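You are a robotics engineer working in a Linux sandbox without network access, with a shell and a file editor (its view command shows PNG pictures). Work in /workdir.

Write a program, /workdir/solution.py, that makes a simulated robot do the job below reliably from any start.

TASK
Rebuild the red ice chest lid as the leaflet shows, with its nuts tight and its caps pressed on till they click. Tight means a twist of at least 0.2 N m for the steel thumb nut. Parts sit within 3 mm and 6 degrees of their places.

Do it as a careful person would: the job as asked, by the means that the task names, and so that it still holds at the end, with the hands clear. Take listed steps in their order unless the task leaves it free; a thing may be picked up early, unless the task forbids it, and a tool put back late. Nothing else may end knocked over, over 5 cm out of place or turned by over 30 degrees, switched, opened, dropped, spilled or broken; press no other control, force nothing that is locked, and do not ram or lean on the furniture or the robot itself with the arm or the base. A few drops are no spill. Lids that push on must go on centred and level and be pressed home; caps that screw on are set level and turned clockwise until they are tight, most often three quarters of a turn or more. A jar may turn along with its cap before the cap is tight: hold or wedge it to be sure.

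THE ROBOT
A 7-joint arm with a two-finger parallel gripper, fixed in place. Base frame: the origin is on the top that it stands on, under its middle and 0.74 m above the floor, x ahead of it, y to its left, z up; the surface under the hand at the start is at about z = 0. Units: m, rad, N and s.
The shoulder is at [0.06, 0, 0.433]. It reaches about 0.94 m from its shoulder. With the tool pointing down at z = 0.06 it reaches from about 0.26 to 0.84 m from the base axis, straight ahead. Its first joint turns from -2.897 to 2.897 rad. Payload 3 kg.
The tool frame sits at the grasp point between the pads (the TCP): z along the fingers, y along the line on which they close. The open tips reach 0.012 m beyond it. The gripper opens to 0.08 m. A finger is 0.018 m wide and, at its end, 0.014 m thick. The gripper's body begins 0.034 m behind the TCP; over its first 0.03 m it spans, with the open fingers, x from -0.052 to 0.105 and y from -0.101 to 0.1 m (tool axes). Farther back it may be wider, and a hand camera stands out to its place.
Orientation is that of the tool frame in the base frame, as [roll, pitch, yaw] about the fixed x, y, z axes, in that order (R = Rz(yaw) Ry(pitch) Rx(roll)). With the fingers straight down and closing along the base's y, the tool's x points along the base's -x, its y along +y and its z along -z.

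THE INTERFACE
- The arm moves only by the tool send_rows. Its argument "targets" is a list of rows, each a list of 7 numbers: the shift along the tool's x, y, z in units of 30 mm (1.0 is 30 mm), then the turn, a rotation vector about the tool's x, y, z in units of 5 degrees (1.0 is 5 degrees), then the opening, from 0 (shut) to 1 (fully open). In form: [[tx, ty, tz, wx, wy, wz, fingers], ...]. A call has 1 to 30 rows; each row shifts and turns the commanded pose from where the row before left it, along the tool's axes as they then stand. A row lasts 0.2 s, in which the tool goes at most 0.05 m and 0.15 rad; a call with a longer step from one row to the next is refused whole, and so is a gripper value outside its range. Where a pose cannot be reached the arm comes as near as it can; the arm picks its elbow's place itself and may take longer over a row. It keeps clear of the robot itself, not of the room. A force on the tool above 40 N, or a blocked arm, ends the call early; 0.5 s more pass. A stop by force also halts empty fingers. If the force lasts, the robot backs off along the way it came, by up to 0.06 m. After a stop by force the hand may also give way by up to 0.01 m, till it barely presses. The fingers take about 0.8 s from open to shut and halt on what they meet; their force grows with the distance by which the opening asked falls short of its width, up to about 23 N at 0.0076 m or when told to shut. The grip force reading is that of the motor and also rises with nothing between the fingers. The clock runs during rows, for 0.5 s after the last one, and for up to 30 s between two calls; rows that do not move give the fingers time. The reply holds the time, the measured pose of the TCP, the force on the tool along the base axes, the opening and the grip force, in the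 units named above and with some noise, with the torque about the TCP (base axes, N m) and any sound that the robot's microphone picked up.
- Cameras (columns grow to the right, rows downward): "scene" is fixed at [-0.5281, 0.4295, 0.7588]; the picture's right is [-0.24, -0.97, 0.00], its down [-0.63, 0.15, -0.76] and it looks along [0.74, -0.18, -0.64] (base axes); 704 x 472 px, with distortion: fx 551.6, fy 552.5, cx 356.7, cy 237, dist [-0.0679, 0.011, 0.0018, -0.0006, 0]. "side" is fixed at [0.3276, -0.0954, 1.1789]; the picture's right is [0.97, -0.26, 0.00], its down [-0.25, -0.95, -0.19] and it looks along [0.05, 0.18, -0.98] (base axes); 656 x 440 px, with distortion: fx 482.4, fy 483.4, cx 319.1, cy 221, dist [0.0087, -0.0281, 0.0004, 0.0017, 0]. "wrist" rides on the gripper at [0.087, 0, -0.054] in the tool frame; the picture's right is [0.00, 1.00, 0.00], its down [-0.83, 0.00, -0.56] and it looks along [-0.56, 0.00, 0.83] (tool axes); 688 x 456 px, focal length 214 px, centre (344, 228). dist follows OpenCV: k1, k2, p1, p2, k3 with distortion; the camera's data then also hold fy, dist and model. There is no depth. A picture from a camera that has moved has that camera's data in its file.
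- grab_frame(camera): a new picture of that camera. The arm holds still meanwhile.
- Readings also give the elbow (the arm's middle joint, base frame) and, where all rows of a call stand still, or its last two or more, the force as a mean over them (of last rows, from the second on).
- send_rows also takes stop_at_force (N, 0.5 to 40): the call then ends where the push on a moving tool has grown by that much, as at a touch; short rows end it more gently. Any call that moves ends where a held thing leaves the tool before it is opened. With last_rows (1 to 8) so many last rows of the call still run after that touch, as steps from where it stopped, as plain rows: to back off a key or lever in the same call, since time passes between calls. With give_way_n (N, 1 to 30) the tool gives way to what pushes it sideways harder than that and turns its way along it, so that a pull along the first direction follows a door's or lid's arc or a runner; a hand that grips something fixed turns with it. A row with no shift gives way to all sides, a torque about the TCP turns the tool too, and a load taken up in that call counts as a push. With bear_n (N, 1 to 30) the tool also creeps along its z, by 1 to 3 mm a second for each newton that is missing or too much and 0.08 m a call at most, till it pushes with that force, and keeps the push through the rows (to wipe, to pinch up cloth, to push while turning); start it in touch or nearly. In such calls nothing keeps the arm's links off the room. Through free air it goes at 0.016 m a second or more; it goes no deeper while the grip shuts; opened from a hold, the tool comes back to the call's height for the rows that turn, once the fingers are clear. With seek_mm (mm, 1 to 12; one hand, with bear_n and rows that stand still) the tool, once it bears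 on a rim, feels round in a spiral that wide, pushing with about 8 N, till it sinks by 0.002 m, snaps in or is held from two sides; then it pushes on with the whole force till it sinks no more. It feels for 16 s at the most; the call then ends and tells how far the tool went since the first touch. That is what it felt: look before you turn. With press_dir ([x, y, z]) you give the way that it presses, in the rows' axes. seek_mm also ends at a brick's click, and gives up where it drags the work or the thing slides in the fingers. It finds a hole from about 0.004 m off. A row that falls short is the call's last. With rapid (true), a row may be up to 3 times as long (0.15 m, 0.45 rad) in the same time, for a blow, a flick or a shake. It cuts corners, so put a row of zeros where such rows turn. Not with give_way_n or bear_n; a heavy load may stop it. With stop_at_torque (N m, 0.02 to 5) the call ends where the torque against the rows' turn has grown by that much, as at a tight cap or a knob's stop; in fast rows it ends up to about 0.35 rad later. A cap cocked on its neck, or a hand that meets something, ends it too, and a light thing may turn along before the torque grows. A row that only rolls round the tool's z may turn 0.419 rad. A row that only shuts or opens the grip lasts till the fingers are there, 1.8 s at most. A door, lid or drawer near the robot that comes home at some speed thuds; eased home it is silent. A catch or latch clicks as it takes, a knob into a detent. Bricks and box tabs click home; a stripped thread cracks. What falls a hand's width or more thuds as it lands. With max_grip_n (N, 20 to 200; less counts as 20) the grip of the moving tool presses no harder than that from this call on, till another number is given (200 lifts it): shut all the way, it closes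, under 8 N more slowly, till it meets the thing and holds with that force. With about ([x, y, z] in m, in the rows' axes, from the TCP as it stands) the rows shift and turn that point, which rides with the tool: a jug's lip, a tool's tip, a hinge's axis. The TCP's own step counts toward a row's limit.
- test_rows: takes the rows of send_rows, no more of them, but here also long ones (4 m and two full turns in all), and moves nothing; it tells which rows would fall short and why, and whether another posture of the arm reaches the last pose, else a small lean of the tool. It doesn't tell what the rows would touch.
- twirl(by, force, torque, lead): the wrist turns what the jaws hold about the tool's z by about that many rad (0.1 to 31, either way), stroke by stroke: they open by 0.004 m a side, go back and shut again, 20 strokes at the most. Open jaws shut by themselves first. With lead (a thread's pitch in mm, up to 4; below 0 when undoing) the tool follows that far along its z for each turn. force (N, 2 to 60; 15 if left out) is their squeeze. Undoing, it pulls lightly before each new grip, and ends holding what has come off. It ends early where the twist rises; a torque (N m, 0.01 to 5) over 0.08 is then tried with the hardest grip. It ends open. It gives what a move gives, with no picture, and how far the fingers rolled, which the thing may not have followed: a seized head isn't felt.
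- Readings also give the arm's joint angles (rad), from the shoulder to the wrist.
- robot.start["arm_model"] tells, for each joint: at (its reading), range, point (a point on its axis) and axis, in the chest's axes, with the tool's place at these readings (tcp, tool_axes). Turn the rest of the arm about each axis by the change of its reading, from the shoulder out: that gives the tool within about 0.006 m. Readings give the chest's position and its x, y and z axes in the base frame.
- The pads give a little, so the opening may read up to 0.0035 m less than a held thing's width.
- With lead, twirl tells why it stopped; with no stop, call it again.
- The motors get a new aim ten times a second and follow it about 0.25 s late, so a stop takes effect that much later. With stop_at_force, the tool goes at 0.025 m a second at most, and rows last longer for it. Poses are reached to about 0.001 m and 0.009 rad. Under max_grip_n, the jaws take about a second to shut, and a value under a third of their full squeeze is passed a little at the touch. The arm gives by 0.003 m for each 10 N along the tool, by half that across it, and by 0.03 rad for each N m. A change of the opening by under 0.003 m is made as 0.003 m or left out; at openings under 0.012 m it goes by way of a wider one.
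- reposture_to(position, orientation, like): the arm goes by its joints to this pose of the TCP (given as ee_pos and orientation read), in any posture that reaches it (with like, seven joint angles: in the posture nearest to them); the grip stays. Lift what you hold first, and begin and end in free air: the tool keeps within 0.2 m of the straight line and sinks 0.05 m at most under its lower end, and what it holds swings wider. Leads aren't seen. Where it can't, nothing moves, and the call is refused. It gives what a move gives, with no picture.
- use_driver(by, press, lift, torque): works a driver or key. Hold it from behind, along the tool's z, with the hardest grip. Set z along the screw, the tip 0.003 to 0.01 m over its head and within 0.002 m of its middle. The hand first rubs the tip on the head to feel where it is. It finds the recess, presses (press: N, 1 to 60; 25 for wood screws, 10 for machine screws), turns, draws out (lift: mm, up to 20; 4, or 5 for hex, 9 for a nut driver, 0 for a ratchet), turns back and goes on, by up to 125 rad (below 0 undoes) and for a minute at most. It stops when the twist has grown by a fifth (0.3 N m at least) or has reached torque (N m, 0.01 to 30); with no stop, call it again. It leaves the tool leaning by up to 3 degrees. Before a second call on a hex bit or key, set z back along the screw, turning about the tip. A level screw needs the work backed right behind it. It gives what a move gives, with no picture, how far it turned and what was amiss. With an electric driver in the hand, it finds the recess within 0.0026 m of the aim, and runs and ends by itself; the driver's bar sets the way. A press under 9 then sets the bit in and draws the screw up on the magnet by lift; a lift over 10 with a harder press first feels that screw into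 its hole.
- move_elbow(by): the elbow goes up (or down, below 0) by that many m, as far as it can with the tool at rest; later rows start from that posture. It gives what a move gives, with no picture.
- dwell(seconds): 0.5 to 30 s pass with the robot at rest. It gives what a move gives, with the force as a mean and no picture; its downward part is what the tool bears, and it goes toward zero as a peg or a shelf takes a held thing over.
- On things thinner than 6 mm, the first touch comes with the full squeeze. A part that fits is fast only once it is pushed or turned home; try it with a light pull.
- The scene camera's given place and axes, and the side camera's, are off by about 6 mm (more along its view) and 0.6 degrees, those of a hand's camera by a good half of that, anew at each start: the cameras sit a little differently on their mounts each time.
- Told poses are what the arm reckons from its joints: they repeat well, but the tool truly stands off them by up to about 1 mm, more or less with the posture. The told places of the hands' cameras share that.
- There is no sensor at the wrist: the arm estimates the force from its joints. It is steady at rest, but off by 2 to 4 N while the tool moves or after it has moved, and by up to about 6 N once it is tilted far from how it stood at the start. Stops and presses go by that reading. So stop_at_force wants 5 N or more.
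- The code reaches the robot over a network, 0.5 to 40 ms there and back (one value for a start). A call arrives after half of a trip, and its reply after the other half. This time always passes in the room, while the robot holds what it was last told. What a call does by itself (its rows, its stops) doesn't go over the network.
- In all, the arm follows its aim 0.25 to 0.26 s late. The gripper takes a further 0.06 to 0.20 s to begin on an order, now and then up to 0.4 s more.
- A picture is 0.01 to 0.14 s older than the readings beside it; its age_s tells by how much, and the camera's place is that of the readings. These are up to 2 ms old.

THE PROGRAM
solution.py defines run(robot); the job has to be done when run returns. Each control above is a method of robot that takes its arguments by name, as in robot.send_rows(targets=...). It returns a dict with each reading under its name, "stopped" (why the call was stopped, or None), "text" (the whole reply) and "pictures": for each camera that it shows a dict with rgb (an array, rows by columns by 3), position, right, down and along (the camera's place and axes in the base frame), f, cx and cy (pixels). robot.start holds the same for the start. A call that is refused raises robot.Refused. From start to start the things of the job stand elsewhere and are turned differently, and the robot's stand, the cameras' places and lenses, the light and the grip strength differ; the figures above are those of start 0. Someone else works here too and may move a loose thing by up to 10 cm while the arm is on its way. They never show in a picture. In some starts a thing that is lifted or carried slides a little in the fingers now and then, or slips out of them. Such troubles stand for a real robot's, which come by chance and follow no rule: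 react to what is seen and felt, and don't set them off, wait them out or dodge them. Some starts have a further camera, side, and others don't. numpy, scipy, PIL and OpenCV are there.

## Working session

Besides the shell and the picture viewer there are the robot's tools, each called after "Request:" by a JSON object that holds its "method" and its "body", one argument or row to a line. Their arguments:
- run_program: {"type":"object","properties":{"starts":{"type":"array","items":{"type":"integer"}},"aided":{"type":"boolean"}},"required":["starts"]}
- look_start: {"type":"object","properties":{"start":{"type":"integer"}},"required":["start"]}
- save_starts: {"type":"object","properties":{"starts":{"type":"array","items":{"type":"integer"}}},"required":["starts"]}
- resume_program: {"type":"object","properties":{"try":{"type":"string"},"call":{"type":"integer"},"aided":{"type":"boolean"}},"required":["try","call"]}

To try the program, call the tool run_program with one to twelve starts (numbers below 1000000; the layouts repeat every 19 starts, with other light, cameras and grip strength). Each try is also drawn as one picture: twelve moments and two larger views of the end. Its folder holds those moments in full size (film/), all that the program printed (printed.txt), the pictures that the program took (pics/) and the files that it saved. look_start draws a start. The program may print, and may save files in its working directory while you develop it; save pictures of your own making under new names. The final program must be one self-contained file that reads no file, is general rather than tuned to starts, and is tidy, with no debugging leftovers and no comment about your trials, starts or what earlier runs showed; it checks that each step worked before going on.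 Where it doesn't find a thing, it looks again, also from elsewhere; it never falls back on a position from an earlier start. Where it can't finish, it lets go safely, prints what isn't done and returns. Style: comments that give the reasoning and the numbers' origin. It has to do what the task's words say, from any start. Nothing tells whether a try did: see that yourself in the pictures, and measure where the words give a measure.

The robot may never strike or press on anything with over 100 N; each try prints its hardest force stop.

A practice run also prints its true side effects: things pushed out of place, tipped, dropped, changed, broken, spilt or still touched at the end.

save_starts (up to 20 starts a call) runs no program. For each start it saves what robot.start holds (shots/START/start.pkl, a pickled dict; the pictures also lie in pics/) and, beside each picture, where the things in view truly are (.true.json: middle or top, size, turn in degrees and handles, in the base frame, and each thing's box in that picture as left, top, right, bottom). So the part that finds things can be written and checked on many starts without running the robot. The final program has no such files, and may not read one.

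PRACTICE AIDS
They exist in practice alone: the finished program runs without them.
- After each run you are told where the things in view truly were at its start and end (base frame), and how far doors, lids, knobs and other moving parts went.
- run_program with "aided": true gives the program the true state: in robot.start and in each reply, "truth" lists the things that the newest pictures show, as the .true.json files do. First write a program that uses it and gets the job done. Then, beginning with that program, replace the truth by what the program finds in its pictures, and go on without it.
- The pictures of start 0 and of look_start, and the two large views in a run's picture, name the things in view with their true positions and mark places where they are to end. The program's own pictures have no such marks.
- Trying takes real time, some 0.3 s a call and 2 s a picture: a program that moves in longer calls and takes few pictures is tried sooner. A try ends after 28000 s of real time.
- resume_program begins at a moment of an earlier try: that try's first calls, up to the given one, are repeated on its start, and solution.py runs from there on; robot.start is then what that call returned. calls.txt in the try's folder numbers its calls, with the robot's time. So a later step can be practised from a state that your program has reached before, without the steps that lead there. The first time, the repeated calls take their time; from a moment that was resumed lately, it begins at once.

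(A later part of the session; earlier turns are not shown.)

```bash
cd /workdir/dev; cat src/50_bench.py
```

```text
# ---------------------------------------------------------------------------
# What stands where, and the looks that find it out.
# ---------------------------------------------------------------------------

LEAFLET_LEAN = turn(x=60 * DEG)
LEAFLET_SIZE = (0.214, 0.306)  # half its width, and its length up the slope
LEAFLET_BEHIND = 0.236         # its foot stands about this far behind the nest's middle
NEIGHBOUR = -0.39              # another job fills the table to the left of this


class Bench:
    """The state of the workplace. Its frame is the nest's, with y pointing away from the robot."""

    CELL = 5 * MM
    LINE = np.arange(-0.9, 0.9, CELL)   # the cells' places along either axis

    def __init__(self):
        self.frame = None
        self.nest = None       # the shell's pose between its cleats
        self.shell = None
        self.leaflet = None    # the middle of its lower edge
        self.wood = None       # the cells that have been seen as bare table
        self.bounds = None     # how far the table has been seen to reach: right, near, far
        self.loose = []        # parts on the table
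        self.mounted = []      # parts on the shell, with poses in the shell's frame
        self.held = None       # the part in the hand, with its pose in the tool frame
        self.strays = []       # parts that have fallen, in the poses in which they were last known
        self.phantoms = []     # what looked like a part, but proved otherwise
        self.reserved = []     # boxes round places that are to stay free

    def discard(self, part):
        """Strike a part off the list. One that seemed to lie awry has to be looked for again."""
        self.loose.remove(part)
        self.phantoms.append(part)
        if part.awry:
            self.strays.append(part)

    def distrust(self, part):
        """Have a part looked at anew, as it may have been seen amiss or have been upset."""
        part.doubt()
        if part.awry and part in self.loose:
            self.discard(part)

    def listed(self, kind):
        """The loose parts of a kind, the surest first."""
        return sorted([part for part in self.loose if part.kind == kind and part.merit > 0.25], key=lambda part: -part.merit)

    def wanted(self, kind):
        """How many parts of a kind should still lie on the table."""
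        return NEEDED[kind] - sum(part.kind == kind for part in self.mounted)

    def lacks(self, kind):
        return len(self.listed(kind)) < self.wanted(kind)

    def settle(self, shell, views, paleness):
        """Begin the bench anew from the shell's pose."""
        self.nest = self.shell = self.frame = shell
        if carry(inverse(shell), [(*AXIS, 0)])[0, 1] > 0:
            self.frame = shell @ turn(z=np.pi)
        self.wood = None
        self.see_table(views, paleness)

    def wood_in(self, view, paleness):
        """The cells that a view shows as wood, which is much redder than the pale things."""
        x, y = np.meshgrid(self.LINE, self.LINE)
        pixels = view.project(carry(self.frame, np.stack([x, y, 0 * x], -1)))
        wood = sample(view.redness * view.clear, pixels) > paleness + 0.28
        return binary_erosion(wood, iterations=1 + int(view.doubt / self.CELL))

    def see_table(self, views, paleness):
        """Extend the table's known bounds by the rows and columns that hold 10 cm of wood."""
        self.wood = np.any([self.wood_in(view, paleness) for view in views]
                           + [self.wood] * (self.wood is not None), 0)
        self.bounds = []
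        for axis, side in ((0, 1), (1, -1), (1, 1)):
            lacking = (self.wood.sum(axis) * self.CELL < 0.1) & (side * self.LINE > 0.3)
            self.bounds.append(side * np.abs(self.LINE[lacking]).min(initial=0.9))

    def is_table(self, points):
        """For each set of points, whether all are over the table and most have been seen bare."""
        local = carry(inverse(self.frame), points)[..., :2]
        bare = sample(self.wood.astype(np.float32), (local - self.LINE[0]) / self.CELL)
        return (bare.mean(-1) > 0.6) & (local.min(-2) > (NEIGHBOUR, self.bounds[1] + 0.01)).all(-1)

    def neighbour(self):
        """The stretch of table on which the small things of the neighbouring job may lie."""
        return Box((-1.2, -0.15, 0), (NEIGHBOUR - 0.01, 0.3, 0.045), self.frame)

    def screens(self):
        """What stands tall round the job: leaflets, the neighbouring job's large things, and walls.

        Walls stand 1 cm beyond where the table ends, behind and to the right. Until the leaflet
        has been seen it may be 8 cm along and 3 cm across from its place behind the nest.
        """
        right, _, far = self.bounds
        behind, (half, length) = self.frame @ shift(y=LEAFLET_BEHIND), LEAFLET_SIZE
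        stand, along, across = (behind, 0.08, 0.03) if self.leaflet is None else (self.leaflet, 0, 0)
        return [Box((-half - along, 0, -0.2), (half + along, length, across), stand @ LEAFLET_LEAN, 8 * MM),
                Box((-0.8, 0, -0.2), (-0.29, length, 0.015), behind @ LEAFLET_LEAN),
                Box((-1.2, -0.11, 0), (NEIGHBOUR - 0.05, 0.3, 0.075), self.frame),   # its cartons are 7 cm high,
                Box((-1.2, -0.15, 0), (NEIGHBOUR - 0.17, 0.3, 0.2), self.frame),     # its chest is higher
                Box((-2, far, 0), (2, 2, 2), self.frame),
                Box((right, -2, 0), (2, 2, 2), self.frame)]

    def furniture(self):
        """What the arm keeps off besides the job."""
        return self.screens() + [self.neighbour()]

    def cleats(self):
        """The four strips of the nest, 12 mm high."""
        ends = [((-45, 99, 0), (45, 114, 12)), ((149, -38, 0), (164, 38, 12))]
        return [Box(np.array(low) * MM, np.array(high) * MM, self.nest @ turn(z=yaw))
                for (low, high), yaw in product(ends, (0, np.pi))]

    def shell_boxes(self):
        """The shell's body, its studs and posts, and what is mounted on it."""
        boxes = [Box(SHELL_SIZE * (-1, -1, 0), SHELL_SIZE, self.shell)]
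        boxes += [Box((*xy, DECK), (*xy, STUD_TOP - 3 * MM), self.shell, 3 * MM) for xy in (*STUDS, *POSTS)]
        return boxes + self.mounted_boxes(self.shell)

    def mounted_boxes(self, shell, pad=0.0):
        return [box for part in self.mounted for box in part.within(shell).boxes(pad)]

    def obstacles(self, *but):
        """All that stands in the hand's way, but for what it holds and the parts named."""
        if self.shell is None:
            return []
        lifted = any(part and part.kind in WHOLE for part in (self.held, *but))
        loose = [part.box(2 * MM) for part in self.loose if part not in but]
        return self.furniture() + self.cleats() + ([] if lifted else self.shell_boxes()) + loose

    def shell_edges(self, view, pose):
        """The deck's rim and the rims of its empty pockets, as far as they show."""
        rows = np.concatenate([RIM] + POCKET_RIMS)
        return rows[view.shows(carry(pose, rows[:, 0]), STAND + self.mounted_boxes(pose, 2 * MM))]

    def shell_in(self, view, near):
        """The shell's pose as one close view shows it round a point, or None.

        It includes the play of the arm's joints in that posture, so it suits the next move only.
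        """
        fit = EdgeFit([view], self.shell_edges, self.shell, (2.5 * MM, 2.5 * MM, 0.5 * MM, 0, 0, 1 * DEG),
                      bright=True, pivot=shift(*near))
        note("shell", round(fit.support, 2), fit.count, fit.change * fit.spread / MM)
        return shift(z=-fit.pose[2, 3]) @ fit.pose if fit.support > 0.7 and fit.count > 15 else None

    def find_leaflet(self, views, paleness):
        """Place the leaflet where its lower and right edges best part the white sheet from the wood."""
        half, slope = LEAFLET_SIZE[0], LEAFLET_LEAN[:3, 1]
        pairs = [((x, 0, 0) + gap * slope, (x, -gap, 0))
                 for x, gap in lattice(np.linspace(-half, half, 16), (3 * MM, 8 * MM))]
        pairs += [((half - gap, 0, 0) + up * slope, (half + gap, 0, 0) + up * slope)
                  for up, gap in lattice(np.arange(2, 26, 4) * MM, (3 * MM, 8 * MM, 14 * MM))]
        poses = np.array([self.frame @ level(*place) for place in lattice(
            np.arange(-0.09, 0.09, 4 * MM), np.arange(0.2, 0.27, 3 * MM), np.arange(-5, 6) * DEG)])
        points, scores = carry(poses, np.reshape(pairs, (-1, 3))), 0.0
        for view in [view for view in views if apart(view.pose, self.frame @ shift(y=LEAFLET_BEHIND)) < 0.6]:
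            pixels = view.project(points)
            wood = sample(np.clip((view.redness - paleness - 0.12) / 0.16, 0, 1).astype(np.float32), pixels)
            seen = sample(view.clear, pixels)
            scores += ((wood[:, 1::2] - wood[:, ::2]) * seen[:, 1::2] * seen[:, ::2]).sum(1)
        self.leaflet = poses[np.argmax(scores)]

    def plan(self, views, deck_colour, place=None, reach=2.0):
        """The table as the views show it, within `reach` of a place.

        It runs on to the left as far as a part may stick out that someone has moved there.
        """
        right, near, far = self.bounds
        middle = (inverse(self.frame) @ (self.frame if place is None else place))[:2, 3]
        low, high = np.maximum((NEIGHBOUR - 0.14, near), middle - reach), np.minimum((right, far), middle + reach)
        shell = self.shell_boxes()[:1] + self.mounted_boxes(self.shell)
        plan = Plan(views, self.frame, low, np.maximum(high, low + 0.01), deck_colour,
                    STAND + self.screens() + shell, self.neighbour())
        for box in self.cleats() + shell + [part.box(3 * MM) for part in self.loose if part.awry]:
            plan.exclude(box)
        return plan

    def relist(self, plan, covered):
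        """Take the flat parts from a plan, as far as it is meant to have `covered` them."""
        parts = list(filter(covered, plan.parts()))
        for part in parts:
            part.merit /= 2 ** part.among(self.phantoms, 8 * MM)
        checked = [part for part in self.loose if part.merit == 1 and not part.awry and covered(part)]
        parts = [next((old for old in checked if part.among([old], 5 * MM)), part) for part in parts]
        self.loose = [part for part in self.loose if part.awry or not covered(part)] + parts
        note("listed", [(p.kind, p.pose[:2, 3].round(3).tolist(), round(float(p.merit), 2)) for p in parts])


class Eyes:
    """Aims the hand camera and keeps the bench up to date."""

    def __init__(self, arm, bench):
        self.arm, self.bench = arm, bench
        self.lens = Camera(arm.robot.start["pictures"]["wrist"])   # in the tool frame
        self.lens.pose = inverse(arm.pose) @ self.lens.pose
        self.mount = np.eye(4)
        self.deck_colour = np.array([125.0, 110.0, 90.0])   # beige; measured once the shell is found
        self.portraits = []    # the last views of the lid in good order

    @property
    def paleness(self):
        return np.log(self.deck_colour[0] / self.deck_colour[1])

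    def snap(self):
        picture = self.arm.robot.grab_frame(camera="wrist")["pictures"]["wrist"]
        screens = self.bench.held.within(self.arm.pose).boxes(3 * MM) if self.bench.held else []
        view = View(picture, self.mount, past_hand(self.lens, self.arm.opening), 0.0, screens)
        view.tool, view.posture = self.arm.aim, self.arm.joints
        return view

    def aims(self, target, distances, tilts=(0, 20, -20, 40), rows=(130, 210)):
        """Tool poses that show the target in the picture's middle column, from all sides."""
        poses = []
        for distance, tilt, row, yaw in product(distances, tilts, rows, np.arange(0, 360, 30)):
            ray = self.lens.pose[:3, :3] @ unit(np.array([0, (row - self.lens.centre[1]) / self.lens.focal[1], 1]))
            poses.append(shift(*target) @ turn(z=yaw * DEG) @ DOWN @ turn(y=tilt * DEG)
                         @ shift(*-(self.lens.eye + distance * ray)))
        return np.array(poses)

    def sharpness(self, poses, points):
        """For each tool pose and each point on a level face, the pixels to a millimetre; 0 if unseen."""
        clear = cv2.erode(past_hand(self.lens, self.arm.opening), np.ones((25, 25), np.uint8), borderValue=0)
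        local = carry(np.linalg.inv(poses), points)
        seen = sample(clear, self.lens.project(local)) > 0
        eyes = carry(poses, [self.lens.eye])[:, 0]
        for box in STAND + (self.bench.furniture() if self.bench.shell is not None else []):
            seen &= ~box.hides(eyes[:, None], points)
        distance = np.linalg.norm(points - eyes[:, None], axis=-1)
        steep = np.maximum(eyes[:, None, 2] - points[:, 2], 0) / distance
        return seen * self.lens.focal[0] * MM / distance * np.sqrt(steep)

    def look(self, poses, worth):
        """Take a picture from the worthiest of the poses that the arm can take with 12 mm to spare."""
        boxes = [Box(-box.half, box.half, box.frame, box.pad + 0.012) for box in self.bench.obstacles()]
        usable = (worth > 0) & (self.arm.hand_gap(poses, self.arm.opening, boxes, self.arm.load) > 6 * MM)
        order = [i for i in np.argsort(-worth) if usable[i]]
        for first in range(0, min(len(order), 320), 16):
            batch = order[first:first + 16]
            postures, costs = self.arm.postures(poses[batch][:, None], self.arm.opening, boxes, self.arm.load)
            gain = worth[batch] / worth[order[0]] - 0.15 * costs
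            for k in [k for k in np.argsort(-gain) if np.isfinite(costs[k])][:3]:
                try:
                    self.arm.travel(poses[batch[k]], postures[k])
                except Trouble:
                    if self.arm.dropped:
                        raise
                    continue
                return self.snap()
        return None

    def look_anew(self, target, points, distance, before):
        """A picture of the points round a target, from another side than the views `before`."""
        poses = self.aims(target, (distance, distance + 0.04))
        worth = np.minimum(self.sharpness(poses, points), 1.2).mean(1)
        for view in before:
            turned = wrap(np.array([heading(pose) for pose in poses]) - heading(view.tool))
            worth *= np.clip(np.abs(turned), 0.1, 1.3)
        return self.look(poses, worth)

    def look_round(self, target, points, distances):
        """Pictures of the points round a target, each from another side."""
        views = []
        for distance in distances:
            views += filter(None, [self.look_anew(target, points, distance, views)])
        return views

    # -- the shell --

    def find_shell(self):
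        """Find the shell and give close views of it. Where the first pictures mislead, add some from high above."""
        pictures = self.arm.robot.start["pictures"]
        views = [View(picture, clear=past_hand(self.lens, WIDE) if camera == "wrist" else None)
                 for camera, picture in pictures.items()]
        inward = np.append(AXIS + unit(self.arm.pose[:2, 3] - AXIS) * 0.33, 0.38)
< truncated lines 276-286 >
...amera's mount."""
        bench, matches, close, taken = self.bench, [], [], []
        bench.settle(guess, views, self.paleness)
        rims = np.concatenate([RIM] + POCKET_RIMS)[::4, 0]
        for distance in (0.26, 0.17, 0.15, 0.17, 0.15):
            view = self.look_anew((*bench.shell[:2, 3], DECK), carry(bench.shell, rims), distance, taken)
            if view is None:
                continue
            taken.append(view)
            # Before the first calibration the camera's distance is uncertain too: try three.
            starts = [(0, (8 * MM, 8 * MM, 4 * MM, 0.005, 0.005, 2 * DEG))] if matches else [
                (z, (0.025, 0.025, 4 * MM, 0.005, 0.005, 5 * DEG)) for z in (-7 * MM, 0, 7 * MM)]
            fit = max((EdgeFit([view], bench.shell_edges, shift(z=z) @ bench.shell, spread, bright=True)
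                       for z, spread in starts), key=lambda fit: fit.support)
            note("study", round(fit.support, 2), fit.count)
            if fit.support < 0.7 or fit.count < 60:
                views.append(view)
                if not matches:
                    return []
                continue
            matches += fit.matches
            close.append(view)
            self.mount, bench.shell = calibrate(matches, self.mount, bench.shell)
            for view in close:
                view.pose = view.told @ self.mount
            bench.settle(bench.shell, views + close, self.paleness)
        if len(close) < 3:
            return []
        bench.nest = bench.shell = self.hinge_side_out(close)
        ribs = carry(bench.shell, lattice((-0.059, 0, 0.059), np.linspace(-0.06, 0.06, 7), (DECK,)))
        self.deck_colour = np.median([colour for view in close for colour in
                                      sample(view.rgb, view.project(ribs)[None])[0][view.shows(ribs, STAND)]], axis=0)
        return close

    def hinge_side_out(self, views):
        """Turn the shell's frame half round if its studs and pins stand where plain deck should be."""
        patch = lattice(np.arange(-5, 6) * MM, np.arange(-5, 6) * MM, (DECK,))
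        marks = [(x + pin, y, 0) for (x, y), pin in product(STUDS, (-18 * MM, 0, 18 * MM))]
        roughness = []
        for pose in (self.bench.shell, self.bench.shell @ turn(z=np.pi)):
            patches = [(view, carry(pose, patch + mark)) for view, mark in product(views, marks)]
            greens = [sample(view.rgb, view.project(points)[None])[0, :, 1] for view, points in patches
                      if view.shows(points, STAND).all()]
            roughness.append(np.median([green.std() / green.mean() for green in greens] or [0]))
        return self.bench.shell @ turn(z=np.pi * (roughness[1] > roughness[0]))

    def follow_shell(self):
        """Measure the shell anew from two sides: work on it shifts it, and so may other people."""
        bench, views = self.bench, []
        for distances, doubts in (((0.17, 0.22), (4 * MM, 20 * MM)), ((0.28, 0.28), (20 * MM,))):
            views += self.look_round((*bench.shell[:2, 3], DECK), carry(bench.shell, RIM[::4, 0]), distances)
            guesses = [bench.shell] if len(doubts) > 1 else [
                guess @ turn(z=np.pi * (guess[:, 0] @ bench.shell[:, 0] < 0)) for guess in shell_guesses(views)[:3]]
            for guess, doubt in product(guesses, doubts):
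                fit = EdgeFit(views, bench.shell_edges, guess, (doubt, doubt, 0, 0, 0, doubt / 0.15), bright=True)
                note("follow", round(fit.support, 2), fit.count, (inverse(bench.shell) @ fit.pose)[:2, 3] / MM, heading(inverse(bench.shell) @ fit.pose) / DEG)
                # The long sides alone give 0.6; but between its cleats the shell cannot have slid along them.
                if fit.support > (0.55 if differ(fit.pose, bench.nest) < 3 * MM else 0.7) and fit.count > 60:
                    bench.shell = fit.pose
                    return views
        raise Trouble("the shell was not found again")

    # -- the table --

    def table_points(self, cell):
        """Points of the table, between the neighbouring job and the walls, that the arm might reach."""
        right, near, far = self.bench.bounds
        points = carry(self.bench.frame, lattice(np.arange(-0.36, right - 0.02, cell),
                                                 np.arange(near + 0.02, far - 0.02, cell), (0.01,)))
        taken = np.any([box.distance(points) < 0 for box in STAND + self.bench.furniture() + self.bench.shell_boxes()], 0)
        return points[~taken & (np.linalg.norm(points[:, :2] - AXIS, axis=1) < 0.95)]

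    def cover(self, views, enough=0.5):
        """Add pictures until they show all of the table with `enough` pixels to a millimetre."""
        points = self.table_points(0.04)
        poses = np.concatenate([self.aims(target, (0.3,), (0, -20, 30), (170,))[k % 2::2]
                                for k, target in enumerate(self.table_points(0.12))])
        poses = poses[self.arm.hand_gap(poses, self.arm.opening, self.bench.obstacles()) > 0.02]
        covers, wanted = self.sharpness(poses, points) > enough, np.ones(len(points), bool)
        while len(views) < 24:
            for view in views:
                wanted &= self.sharpness(view.tool[None], points)[0] < 0.95 * enough
            worth = (covers & wanted).sum(1).astype(float)
            view = self.look(poses, worth * (worth >= 2))
            if view is None:
                break
            views.append(view)
            self.bench.see_table([view], self.paleness)

    def survey(self, views):
        """List all loose parts. Once the leaflet is placed, more of the table is known to be open."""
        if self.bench.leaflet is None:
            corner = carry(self.bench.frame, lattice(np.arange(0.12, 0.31, 0.03), (0.16, 0.19), (0,)))
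            views += self.look_round(corner.mean(0), corner, (0.24, 0.24))
            self.bench.find_leaflet(views, self.paleness)
            note("leaflet", (inverse(self.bench.frame) @ self.bench.leaflet)[:2, 3] / MM)
        self.cover(views)
        self.bench.relist(self.bench.plan(views, self.deck_colour), lambda part: True)

    def look_about(self, place, radius):
        """A plan of the table round a place; it runs on by half a liner's length."""
        points = self.table_points(0.02)
        points = points[np.argsort(np.linalg.norm(points[:, :2] - place[:2, 3], axis=1))[:int(np.pi * (radius / 0.02) ** 2)]]
        views = self.look_round((*place[:2, 3], 0), points, (0.22, 0.22, 0.18))
        return self.bench.plan(views, self.deck_colour, place, radius + 0.16)

    def search(self, place, radius=0.13):
        """List anew the parts round a place; by default as far as someone may have moved one."""
        self.bench.relist(self.look_about(place, radius), lambda part: apart(part.pose, place) < radius)

    def identify(self, part, views):
        """Measure a part in close views, or strike it off the list; gives whether it is there.

        The first time, the kinds that it may have been taken for are tried too.
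        """
        guesses = [part]
        if part.merit < 1:
            middle = part.box().frame
            for kind in rivals_of(part.kind):
                centre = Part(kind, np.eye(4)).box().frame[:3, 3]
                guesses += [Part(kind, middle @ turn(z=yaw) @ shift(-centre[0], -centre[1], -middle[2, 3]))
                            for yaw in ((0, np.pi) if PERIOD[kind] > np.pi else (0,)) if yaw or kind != part.kind]
        fits = [fit_part(views, guess, (4 if part.awry else 8) * MM, self.bench.shell_boxes()) for guess in guesses]
        fit, guess = max(zip(fits, guesses), key=lambda pair: pair[0].support + 0.06 * (pair[1] is part))
        found = Part(guess.kind, fit.pose)
        note("inspect", [(g.kind, round(f.support, 2), f.count) for g, f in zip(guesses, fits)], (fit.pose[:3, 3] - part.pose[:3, 3]) / MM)
        # Real parts have 0.6 of their edges and 0.75 of their colour; knots in the wood 0.5 and 0.25.
        if fit.count < 15 or (fit.support < 0.3 if part.awry else
                              min(fit.support, colour_of_top(views, found, self.deck_colour)) < 0.45):
            self.bench.discard(part)
            return False
        part.kind, part.pose, part.merit = found.kind, by_its_bore(views, found), 1.0
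        part.rival = max((Part(guess.kind, other.pose, other.support - fit.support) for other, guess in zip(fits, guesses)
                          if guess.kind != part.kind), key=lambda rival: rival.merit, default=None)
        return True

    def check(self, parts):
        """Look closely, from two sides, at parts that have been seen only from afar."""
        self.arm.set_fingers(WIDE)
        for part in parts:
            self.identify(part, self.look_round(part.middle, part.middle[None], (0.11 + 0.7 * part.shape.radius,) * 2))

    def sort_out(self, kind):
        """See whether a part that is lacking has been taken for its rival.

        If close looks still leave one too many of the rival, it is the one that they told least clearly.
        """
        bench = self.bench
        for other in set(rivals_of(kind)) - {kind}:
            for part in reversed(bench.listed(other)):
                if bench.lacks(kind) and not part.awry:
                    part.doubt()
                    self.check([part])
            suspects = [part for part in bench.listed(other) if part.rival]
            if suspects and bench.lacks(kind) and len(bench.listed(other)) > bench.wanted(other):
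                part = max(suspects, key=lambda part: part.rival.merit)
                part.kind, part.pose, part.rival = kind, part.rival.pose, None

    def take_stock(self, kinds=tuple(NEEDED)):
        """Check the doubtful parts, and make up for what the leaflet's count lacks of these kinds."""
        bench = self.bench
        self.check([part for part in bench.loose if 0.25 < part.merit < 0.55])
        for kind in filter(bench.lacks, kinds):
            self.sort_out(kind)
        for kind in filter(bench.lacks, kinds):   # it may have been knocked over, or lie on the lid
            self.hunt(Part(kind, bench.shell))

    # -- parts that have fallen --

    def spots_on_lid(self, kind):
        """Where the lid looks otherwise than in its last portraits, the likeliest spot first."""
        size, found = SHAPES[kind].radius, []
        spots = carry(self.bench.shell, lattice(np.arange(-0.18, 0.18, 3 * MM), np.arange(-0.13, 0.13, 3 * MM),
                                                (0.025, 0.037, 0.05)))
        for before in self.portraits:
            self.arm.travel(before.tool, before.posture)
            after = self.snap()
            clear, pixels = (before.clear * after.clear).astype(np.float32), after.project(spots)[None]
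            change = cv2.GaussianBlur(changes(before, after) * clear, (0, 0), 0.6 * size * after.focal[0] / 0.2)
            found.append(np.where(sample(clear, pixels) > 0.99, sample(change, pixels), np.nan)[0])
        # A change counts as far as both views show it, and half where only one can.
        score = np.nan_to_num(np.fmin.reduce(found) / (1 + np.isnan(found).sum(0))) if found else np.zeros(1)
        for _ in range(3):
            note("change", spots[score.argmax()], round(float(score.max()), 2))
            if score.max() < 0.08:
                break
            spot = spots[score.argmax()]
            yield spot
            score[np.linalg.norm(spots - spot, axis=1) < size + 0.015] = 0

    def spots_on_table(self, kind, plan):
        for part in self.bench.loose:
            if part.merit > 0.55:
                plan.exclude(part.box(3 * MM))
        return plan.likely_spots(kind)

    def spots_for(self, stray):
        """Where a part that has gone astray may lie. The pictures are taken only as they are needed."""
        over_lid = self.bench.shell_boxes()[0].distance(stray.middle * (1, 1, 0)) < stray.shape.radius
        if over_lid:
            yield from self.spots_on_lid(stray.kind)
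        yield from self.spots_on_table(stray.kind, self.look_about(stray.pose, 0.13))
        if not over_lid:
            yield from self.spots_on_lid(stray.kind)
        views = []
        self.cover(views)
        yield from self.spots_on_table(stray.kind, self.bench.plan(views, self.deck_colour))

    def study(self, kind, spot):
        """The part that best explains three close views of a spot, however it lies; its merit tells how well."""
        bench, size = self.bench, SHAPES[kind].radius
        views = self.look_round(spot, spot + np.c_[circle(size, sides=8), np.zeros(8)], (0.11 + 0.7 * size,) * 3)
        if len(views) < 2:
            return Part(kind, shift(*spot))
        doubt, boxes = max(10 * MM, size / 4), bench.shell_boxes()
        guesses = list(ways_to_lie(kind, spot, doubt, [TABLE] + bench.cleats() + boxes))
        for seat in STEPS if PERIOD[kind] else ():
            if seat.kind == kind and seat not in bench.mounted and seat.within(bench.shell).box().distance(spot) < 0.02:
                guesses += ways_to_sit(seat.within(bench.shell))
        part = fit_stray(views, kind, guesses, doubt, boxes, self.deck_colour)
        part.pose = by_its_bore(views, part)
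        note("studied", kind, part.middle / MM, round(part.merit, 2), "tilt", np.arccos(part.pose[2, 2].clip(-1, 1)) / DEG)
        feet = carry(part.pose, part.shape.corners)[part.shape.corners[:, 2] < 1 * MM, 2]
        if np.abs(feet).max() < 4 * MM:
            part.pose = fit_part(views, Part(kind, level(*part.pose[:2, 3], heading(part.pose))), 3 * MM, boxes).pose
        return part

    def hunt(self, stray):
        """Find a part that has fallen, and list it in place of whatever it was taken for.

        A true pose has over 0.55 of its edges in the pictures, but shadows and grain can give a false
        one nearly as many. So a find under 0.64 has to outdo all other spots, and one that has
        misled before counts for less.
        """
        bench, finds = self.bench, {}
        known = [part.within(bench.shell) for part in bench.mounted] + [part for part in bench.loose if part.merit > 0.55]
        for spot in self.spots_for(stray):
            part = self.study(stray.kind, spot)
            if part.merit > 0.46 and not part.among(known, 8 * MM):
                finds[part] = part.merit * 0.85 ** part.among(bench.phantoms, 15 * MM)
                if finds[part] > 0.64:
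                    break
        if finds:
            part = Part(stray.kind, max(finds, key=finds.get).pose, 1.0)
            bench.loose = [other for other in bench.loose
                           if other.merit > 0.55 or part.box(5 * MM).distance(other.middle) > 0] + [part]

    def round_up(self):
        """Look for everything that has gone astray."""
        while self.bench.strays:
            self.arm.set_fingers(WIDE)
            self.hunt(self.bench.strays[0])
            self.bench.strays.pop(0)
```

```bash
cd /workdir/dev; cat data.py t_study.py t_crop.py; cat src/30_shapes.py
```

```text
import sys,pickle,glob,time; sys.path.insert(0,'/workdir/dev')
from sol import *
from cam import save,load
np.set_printoptions(suppress=True,precision=2,linewidth=170)
KIND={'long foam block':'long foam','short foam block':'short foam','lid liner':'liner','hinge leaf':'hinge','latch catch':'latch','steel thumb nut':'nut','press cap':'cap'}
def survey(run):
    d=pickle.load(open(run+'/survey.pkl','rb')); V=[]; T={}
    for p,tr,op,pose in d['log']:
        lens=Camera(p); lens.pose=d['lens']; V.append(View(p,d['mount'],past_hand(lens,op),0))
        for t in tr or []: T[(t['name'],tuple(np.round(t['centre'],2)))]=t
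    d['views']=V; d['truth']=list(T.values())
    b=Bench(); b.settle(d['shell'],V,np.log(d['deck'][0]/d['deck'][1])); d['bench']=b
    return d
def tool_pose(r):
    T=shift(*r['ee_pos']); T[:3,:3]=Rotation.from_euler('xyz',r['orientation']).as_matrix(); return T
class Run:
    def __init__(s,name):
        s.dir='/workdir/runs/'+name; s.name=name; s.d=pickle.load(open(s.dir+'/state.pkl','rb')); s.pics=s.d['pics']
        s.files=sorted(glob.glob(s.dir+'/pics/*_wrist.png'),key=lambda f:int(f.split('/')[-1].split('_')[0]))[1:]
        s.mount=s.d['mount']; s.deck=s.d['deck']
    def view(s,k,held=()):
        p=load(s.files[k]); lens=Camera(p); lens.pose=s.d['lens']
        return View(p,s.mount,past_hand(lens,s.pics[k]['reading']['opening']),0)
    def tool(s,k): return tool_pose(s.pics[k]['reading'])
    def truth(s,k): return [t for t in s.pics[k]['truth'] or [] if t['name'] in KIND]
def true_pose(t):
    kind=KIND[t['name']]; b=Part(kind,np.eye(4)).box()
    return shift(*t['centre'][:2],t['foot_top_z'][0])@turn(z=t['yaw']*DEG)@shift(-b.frame[0,3],-b.frame[1,3],0)
"""Re-run recorded studies, with and without slips."""
from data import *
import re,sol
for name in sys.argv[1:]:
    R=Run(name); lines=open(R.dir+'/log.txt').read().split('\n'); ks=[]; step=-1; s=R.d['end']; n=0
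    for i,line in enumerate(lines):
        if 'grab_frame pic' in line: ks.append(int(line.split()[-1]))
        if line.startswith('# ====='): step+=1
        m=re.match(r'# studied (.*) \[(.*)\] (\S+) tilt (\S+)',line)
        if not m or n>=5: continue
        n+=1; kind,c=m[1],np.array(m[2].split(),float)*MM
        b=Bench(); b.frame,b.nest=s['frame'],s['nest']; b.shell=R.pics[ks[-1]]['shell']; b.mounted=STEPS[:max(step,0)]
        views=[R.view(k) for k in ks[-3:]]; out=[]; size=SHAPES[kind].radius
        for play in (1.0,):
            EdgeFit.PLAY=play; doubt,boxes=max(10*MM,size/4),b.shell_boxes(); spot=c+(0.003,-0.002,0)
            g=list(ways_to_lie(kind,spot,doubt,[TABLE]+b.cleats()+boxes))
            for seat in STEPS if PERIOD[kind] else ():
                if seat.kind==kind and seat not in b.mounted and seat.within(b.shell).box().distance(spot)<0.02: g+=ways_to_sit(seat.within(b.shell))
            p=fit_stray(views,kind,g,doubt,boxes,R.deck)
            inner=carry(p.pose,p.shape.middle+0.6*(p.shape.spheres[:,:3]-p.shape.middle))
            col=np.concatenate([sample(likeness(v,kind,R.deck),v.project(inner)[None])[0][v.shows(inner,STAND+boxes)] for v in views]+[[0]]).mean()
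            out.append(f"{p.merit:.2f} col {col:.2f} {(p.middle/MM).round().astype(int).tolist()} tilt {np.arccos(p.pose[2,2].clip(-1,1))/DEG:.0f}")
        nxt=next((l for l in lines[i+1:] if l.startswith(('# studied','# inspect','## '))),'')
        print(name[4:],kind,m[3],'|',' | '.join(out),'|',nxt[2:44],flush=True)
"""t_crop.py run x y z half k k ... : enlarged crops round a point"""
from data import *
R=Run(sys.argv[1]); p=np.array(sys.argv[2:5],float); half=float(sys.argv[5]); ims=[]
for k in map(int,sys.argv[6:]):
    v=R.view(k); c=v.project(p[None])[0]; h=half*v.focal[0]/np.linalg.norm(v.eye-p); s=200/h
    im=cv2.warpAffine(v.rgb,np.array([[s,0,200-s*c[0]],[0,s,200-s*c[1]]]),(400,400),flags=cv2.INTER_CUBIC)
    im=(255*(im.clip(0,255)/255)**0.7).astype(np.uint8)[...,::-1].copy(); cv2.putText(im,str(k),(5,20),0,0.6,(0,255,255),2); ims.append(im)
while len(ims)%4: ims.append(ims[0]*0)
cv2.imwrite('/workdir/dev/plan.png',np.vstack([np.hstack(ims[i:i+4]) for i in range(0,len(ims),4)]))
# ---------------------------------------------------------------------------
# The things of the job. Sizes are measured in the hand camera's pictures.
# ---------------------------------------------------------------------------

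def oblong(left, right, near, far):
    return np.array([(left, near), (right, near), (right, far), (left, far)], float)


def centred(width, length, x=0.0):
    return oblong(x - width / 2, x + width / 2, -length / 2, length / 2)


def circle(radius, x=0.0, y=0.0, sides=24):
    """A polygon whose sides touch the circle."""
    angles = np.arange(sides) * 2 * np.pi / sides
    return np.c_[np.cos(angles), np.sin(angles)] * radius / np.cos(np.pi / sides) + (x, y)


def along_outline(outline, z, spacing, corner=0.0):
    """Rows of (point, tangent, outward normal) along a counter-clockwise outline, and their sides."""
    rows, sides = [], []
    for side, (a, b) in enumerate(zip(outline, np.roll(outline, -1, 0))):
        length, (tx, ty) = np.linalg.norm(b - a) - 2 * corner, unit(b - a)
        count = max(1, round(length / spacing))
        for place in corner + (np.arange(count) + 0.5) / count * length:
            rows.append([(a[0] + tx * place, a[1] + ty * place, z), (tx, ty, 0), (ty, -tx, 0)])
            sides.append(side)
    return np.array(rows), np.array(sides)


class Solid:
    """A convex outline drawn out from z = low to z = high in a frame."""

    def __init__(self, outline, low, high, frame=np.eye(4), spacing=2 * MM):
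        count, up = len(outline), np.array([0, 0, 1.0])
        way = unit(np.roll(outline, -1, 0) - outline)
        normals = np.vstack([np.c_[way[:, 1], -way[:, 0], np.zeros(count)], -up, up])
        offsets = np.r_[(normals[:count, :2] * outline).sum(1), -low, high]
        rows, faces, creases = [], [], []
        for z, lid in ((low, count), (high, count + 1)):
            rim, sides = along_outline(outline, z, spacing)
            rows += list(rim)
            faces += [(side, lid) for side in sides]
            creases += [True] * len(rim)
        # Upright edges count only where they bound the picture: a drum has no others.
        steps = max(1, round((high - low) / spacing))
        for side, z in product(range(count), low + (np.arange(steps) + 0.5) / steps * (high - low)):
            before = (side - 1) % count
            rows.append([(*outline[side], z), up, unit(normals[side] + normals[before])])
            faces.append((before, side))
            creases.append(False)
        self.rows, self.faces, self.creases = np.array(rows) @ frame[:3, :3].T, np.array(faces), np.array(creases)
        self.rows[:, 0] += frame[:3, 3]
        self.normals = normals @ frame[:3, :3].T
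        self.offsets = offsets + self.normals @ frame[:3, 3]
        self.corners = carry(frame, [(*corner, z) for corner in outline for z in (low, high)])

    def box(self, pose=np.eye(4), pad=0.0):
        return Box(self.corners.min(0), self.corners.max(0), pose, pad)

    def edges(self, eye):
        facing = (self.normals @ eye > self.offsets)[self.faces].sum(1)
        return self.rows[(facing == 1) | ((facing == 2) & self.creases)]

    def covers(self, eye, points):
        """Whether each point lies in this solid, or behind it as seen from the eye."""
        inside = self.offsets + 0.1 * MM - points @ self.normals.T
        rate = (eye - points) @ self.normals.T
        reach = inside / np.where(np.abs(rate) < 1e-12, 1e-12, rate)
        return np.where(rate < 0, reach, 0).max(1).clip(0) < np.where(rate >= 0, reach, 1).min(1)


class Cushion(Solid):
    """A block whose edges are rounded off. Only its outline in a picture is sharp."""

    def __init__(self, width, length, height, rounding=3.6 * MM):
        super().__init__(centred(width, length), 0, height, spacing=3 * MM)
        self.rounding = rounding
        inner = np.array([width, length, height]) / 2 - rounding
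        off_corners = (np.abs((self.rows[:, 0] - (0, 0, height / 2)) * self.rows[:, 1]) < inner).all(1)
        self.rows, self.faces = self.rows[off_corners], self.faces[off_corners]
        self.rows[:, 2] = self.normals[self.faces].sum(1)
        self.rows[:, 0] -= rounding * self.rows[:, 2]

    def edges(self, eye):
        inner_faces = self.normals @ eye > self.offsets - self.rounding
        rows = self.rows[inner_faces[self.faces].sum(1) == 1]
        outward = unit(np.cross(rows[:, 1], rows[:, 0] - eye))
        rows[:, 2] = outward * np.sign((outward * rows[:, 2]).sum(1, keepdims=True))
        rows[:, 0] += self.rounding * rows[:, 2]
        return rows


class Shape:
    """Solids, and marks such as holes on their faces. The origin is on the underside."""

    def __init__(self, solids, marks=()):
        self.solids = solids
        self.marks = np.concatenate([np.empty((0, 3, 3)), *marks])
        self.corners = np.vstack([solid.corners for solid in solids])
        self.middle = (self.corners.min(0) + self.corners.max(0)) / 2
        self.radius, self.height = np.linalg.norm(self.corners[:, :2], axis=1).max(), self.corners[:, 2].max()

    def edges(self, eye):
        """Rows of (point, tangent, outward normal) for all that shows from the eye."""
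        rows = []
        for own, shown in [(None, self.marks)] + [(solid, solid.edges(eye)) for solid in self.solids]:
            for solid in self.solids:
                if solid is not own:
                    shown = shown[~solid.covers(eye, shown[:, 0])]
            rows.append(shown)
        return np.concatenate(rows)

    @cached_property
    def spheres(self):
        """Rows of (x, y, z, radius) that line the underside and each solid's edges, 16 mm apart at most."""
        rows = []
        for box in (solid.box() for solid in self.solids):
            inner = np.maximum(box.half - 3.5 * MM, 0)
            centres = lattice(*[np.linspace(-half, half, 1 + int(np.ceil(half / 0.008))) for half in inner])
            on_edge, centres = (np.abs(centres) == inner).sum(1) > 1, carry(box.frame, centres)
            rows += [(*centre, 4 * MM) for centre in centres[on_edge | (centres[:, 2] < 5 * MM)]]
        return np.array(sorted(rows, key=lambda row: (row[0] // 0.04, row[1])))


def holes(length, *circles):
    """Both mouths of holes (radius, x, y) that run up from the underside, just off the faces."""
    return [along_outline(circle(*(np.array(hole) * MM), sides=12), z * MM, 1)[0]
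            for hole, z in product(circles, (-0.2, length + 0.2))]


def block(left, right, near, far, low, high, spacing=2):
    return Solid(oblong(left, right, near, far) * MM, low * MM, high * MM, spacing=spacing * MM)


def drum(radius, low, high, frame=np.eye(4)):
    return Solid(circle(radius * MM), low * MM, high * MM, frame)


# The shell's frame: on the table under its middle, x along it and y toward its hinge side.
DECK = 26 * MM
POCKET_FLOOR = 8 * MM
STUD_TOP = 43 * MM
POCKETS = [(-88.5 * MM, 92 * MM), (-29.5 * MM, 66 * MM), (29.5 * MM, 66 * MM), (88.5 * MM, 92 * MM)]  # x, length
POCKET_WIDTH = 43 * MM
STUDS = np.array([(-85, 77), (85, 77), (0, -77)]) * MM
POSTS = lattice((-129, 129), (-32, 32)) * MM
RIM = along_outline(centred(292 * MM, 192 * MM), DECK, 6 * MM, corner=15 * MM)[0]
POCKET_RIMS = [along_outline(centred(POCKET_WIDTH, length, x), DECK, 6 * MM, corner=4 * MM)[0] * [[1], [1], [-1]]
               for x, length in POCKETS]
SHELL_SIZE = np.array([148 * MM, 98 * MM, DECK])

KNUCKLE = shift(0, 25 * MM, 6 * MM) @ turn(y=np.pi / 2)
MOUNTING_HOLES = holes(8, (3.85, 0, 0), (2.9, -18, 0), (2.9, 18, 0))
SHAPES = {
    "long foam": Shape([Cushion(41.4 * MM, 90.4 * MM, 30.5 * MM)]),
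    "short foam": Shape([Cushion(41.4 * MM, 64.4 * MM, 30.5 * MM)]),
    "hinge": Shape([block(-25, 25, -13, 20, 0, 8), drum(6, -25, -11.5, KNUCKLE), drum(6, 11.5, 25, KNUCKLE)],
                   MOUNTING_HOLES),
    "latch": Shape([block(-26, 26, -24, 13, 0, 8), block(-12.5, 12.5, -29, -24, 0, 10),
                    block(-12.5, 12.5, -35, -24, 10, 15)], MOUNTING_HOLES),
    "nut": Shape([drum(12.1, 8, 18), drum(8, 0, 8)], holes(18, (3.2, 0, 0))),
    "liner": Shape([block(-141, 141, -47, 47, 0, 4, 6), block(-115.5, 115.5, -52.7, 52.7, 0, 14.6, 6),
                    block(-35, 35, -8.7, 8.7, 14.6, 31, 4)], holes(4, *[(3.8, *post / MM) for post in POSTS])),
    "cap": Shape([drum(8.75, 0, 17)]),
    # For carrying: the bare shell, built round its two middle pockets, and the finished lid.
    "shell": Shape([block(-148, 148, 33, 98, 0, 26), block(-148, 148, -98, -33, 0, 26), block(-8, 8, -33, 33, 0, 26),
                    block(-148, -51, -33, 33, 0, 26), block(51, 148, -33, 33, 0, 26)]
                   + [block(x - 3, x + 3, y - 3, y + 3, 26, 43) for x, y in np.vstack([STUDS, POSTS]) / MM]),
    "lid": Shape([block(-148, 148, -98, 98, 0, 26), block(-141, 141, -53, 53, 26, 41), block(-35, 35, -8.7, 8.7, 41, 57),
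                  block(-110, 110, 64, 108, 26, 38), block(-26, 26, -112, -64, 26, 41)]
                 + [block(x - 12, x + 12, y - 12, y + 12, 34, 52) for x, y in STUDS / MM]
                 + [block(x - 9, x + 9, y - 9, y + 9, 30, 47) for x, y in POSTS / MM]),
}
WHOLE = ("shell", "lid")
NEEDED = {"long foam": 2, "short foam": 2, "hinge": 2, "latch": 1, "nut": 3, "liner": 1, "cap": 4}
# Kinds that may be taken for each other from afar, the large ones first.
RIVALS = (("liner",), ("long foam", "short foam"), ("hinge", "latch"), ("nut", "cap"))
# The turn after which a part looks the same.
PERIOD = {"long foam": np.pi, "short foam": np.pi, "hinge": 2 * np.pi, "latch": 2 * np.pi, "liner": np.pi,
          "nut": 0, "cap": 0, "shell": 2 * np.pi, "lid": 2 * np.pi}
# The heights at which a part shows its footprint. Steel sides mirror the wood: only tops count.
LEVELS = {"long foam": (0.003, 0.029), "short foam": (0.003, 0.029), "hinge": (0.002, 0.008), "latch": (0.008,),
          "liner": (0.001, 0.014), "nut": (0.018,), "cap": (0.004, 0.017)}


def rivals_of(kind):
    return next(rivals for rivals in RIVALS if kind in rivals)


@dataclass(eq=False)
class Part:
    kind: str
    pose: np.ndarray
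    merit: float = 0.0   # how well it matched its pattern from afar; 1 once it was checked from close by
    rival: "Part" = None   # what else it might then have been, with the lead in merit that this had

    @property
    def shape(self):
        return SHAPES[self.kind]

    @property
    def middle(self):
        return carry(self.pose, [self.shape.middle])[0]

    @property
    def awry(self):
        """Whether it lies otherwise than flat on the table."""
        return self.kind not in WHOLE and (self.pose[2, 2] < 0.999 or self.pose[2, 3] > 1 * MM)

    @property
    def spheres(self):
        return np.c_[carry(self.pose, self.shape.spheres[:, :3]), self.shape.spheres[:, 3]]

    def box(self, pad=0.0):
        return Box(self.shape.corners.min(0), self.shape.corners.max(0), self.pose, pad)

    def boxes(self, pad=0.0):
        return [solid.box(self.pose, pad) for solid in self.shape.solids]

    def among(self, others, reach):
        """How many of the others have their middles within `reach` of this one's."""
        return sum(np.linalg.norm(self.middle - other.middle) < reach for other in others)

    def doubt(self):
        """Have a flat part checked once more."""
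        if not self.awry:
            self.merit = min(self.merit, 0.9)

    def within(self, frame):
        """The same part, given that its pose is one in this frame."""
        return Part(self.kind, frame @ self.pose, self.merit)


# The leaflet's order, with each part's seat in the shell's frame. The nuts sit on the 8 mm plates
# of hinges and latch, the caps on the liner's 4 mm flanges.
STEPS = ([Part("long foam" if length > 0.08 else "short foam", shift(x, 0, POCKET_FLOOR)) for x, length in POCKETS]
         + [Part(kind, shift(*stud, DECK)) for kind, stud in zip(("hinge", "hinge", "latch"), STUDS)]
         + [Part("nut", shift(*stud, DECK + 8 * MM)) for stud in STUDS]
         + [Part("liner", shift(z=DECK))]
         + [Part("cap", shift(*post, DECK + 4 * MM)) for post in POSTS])
```

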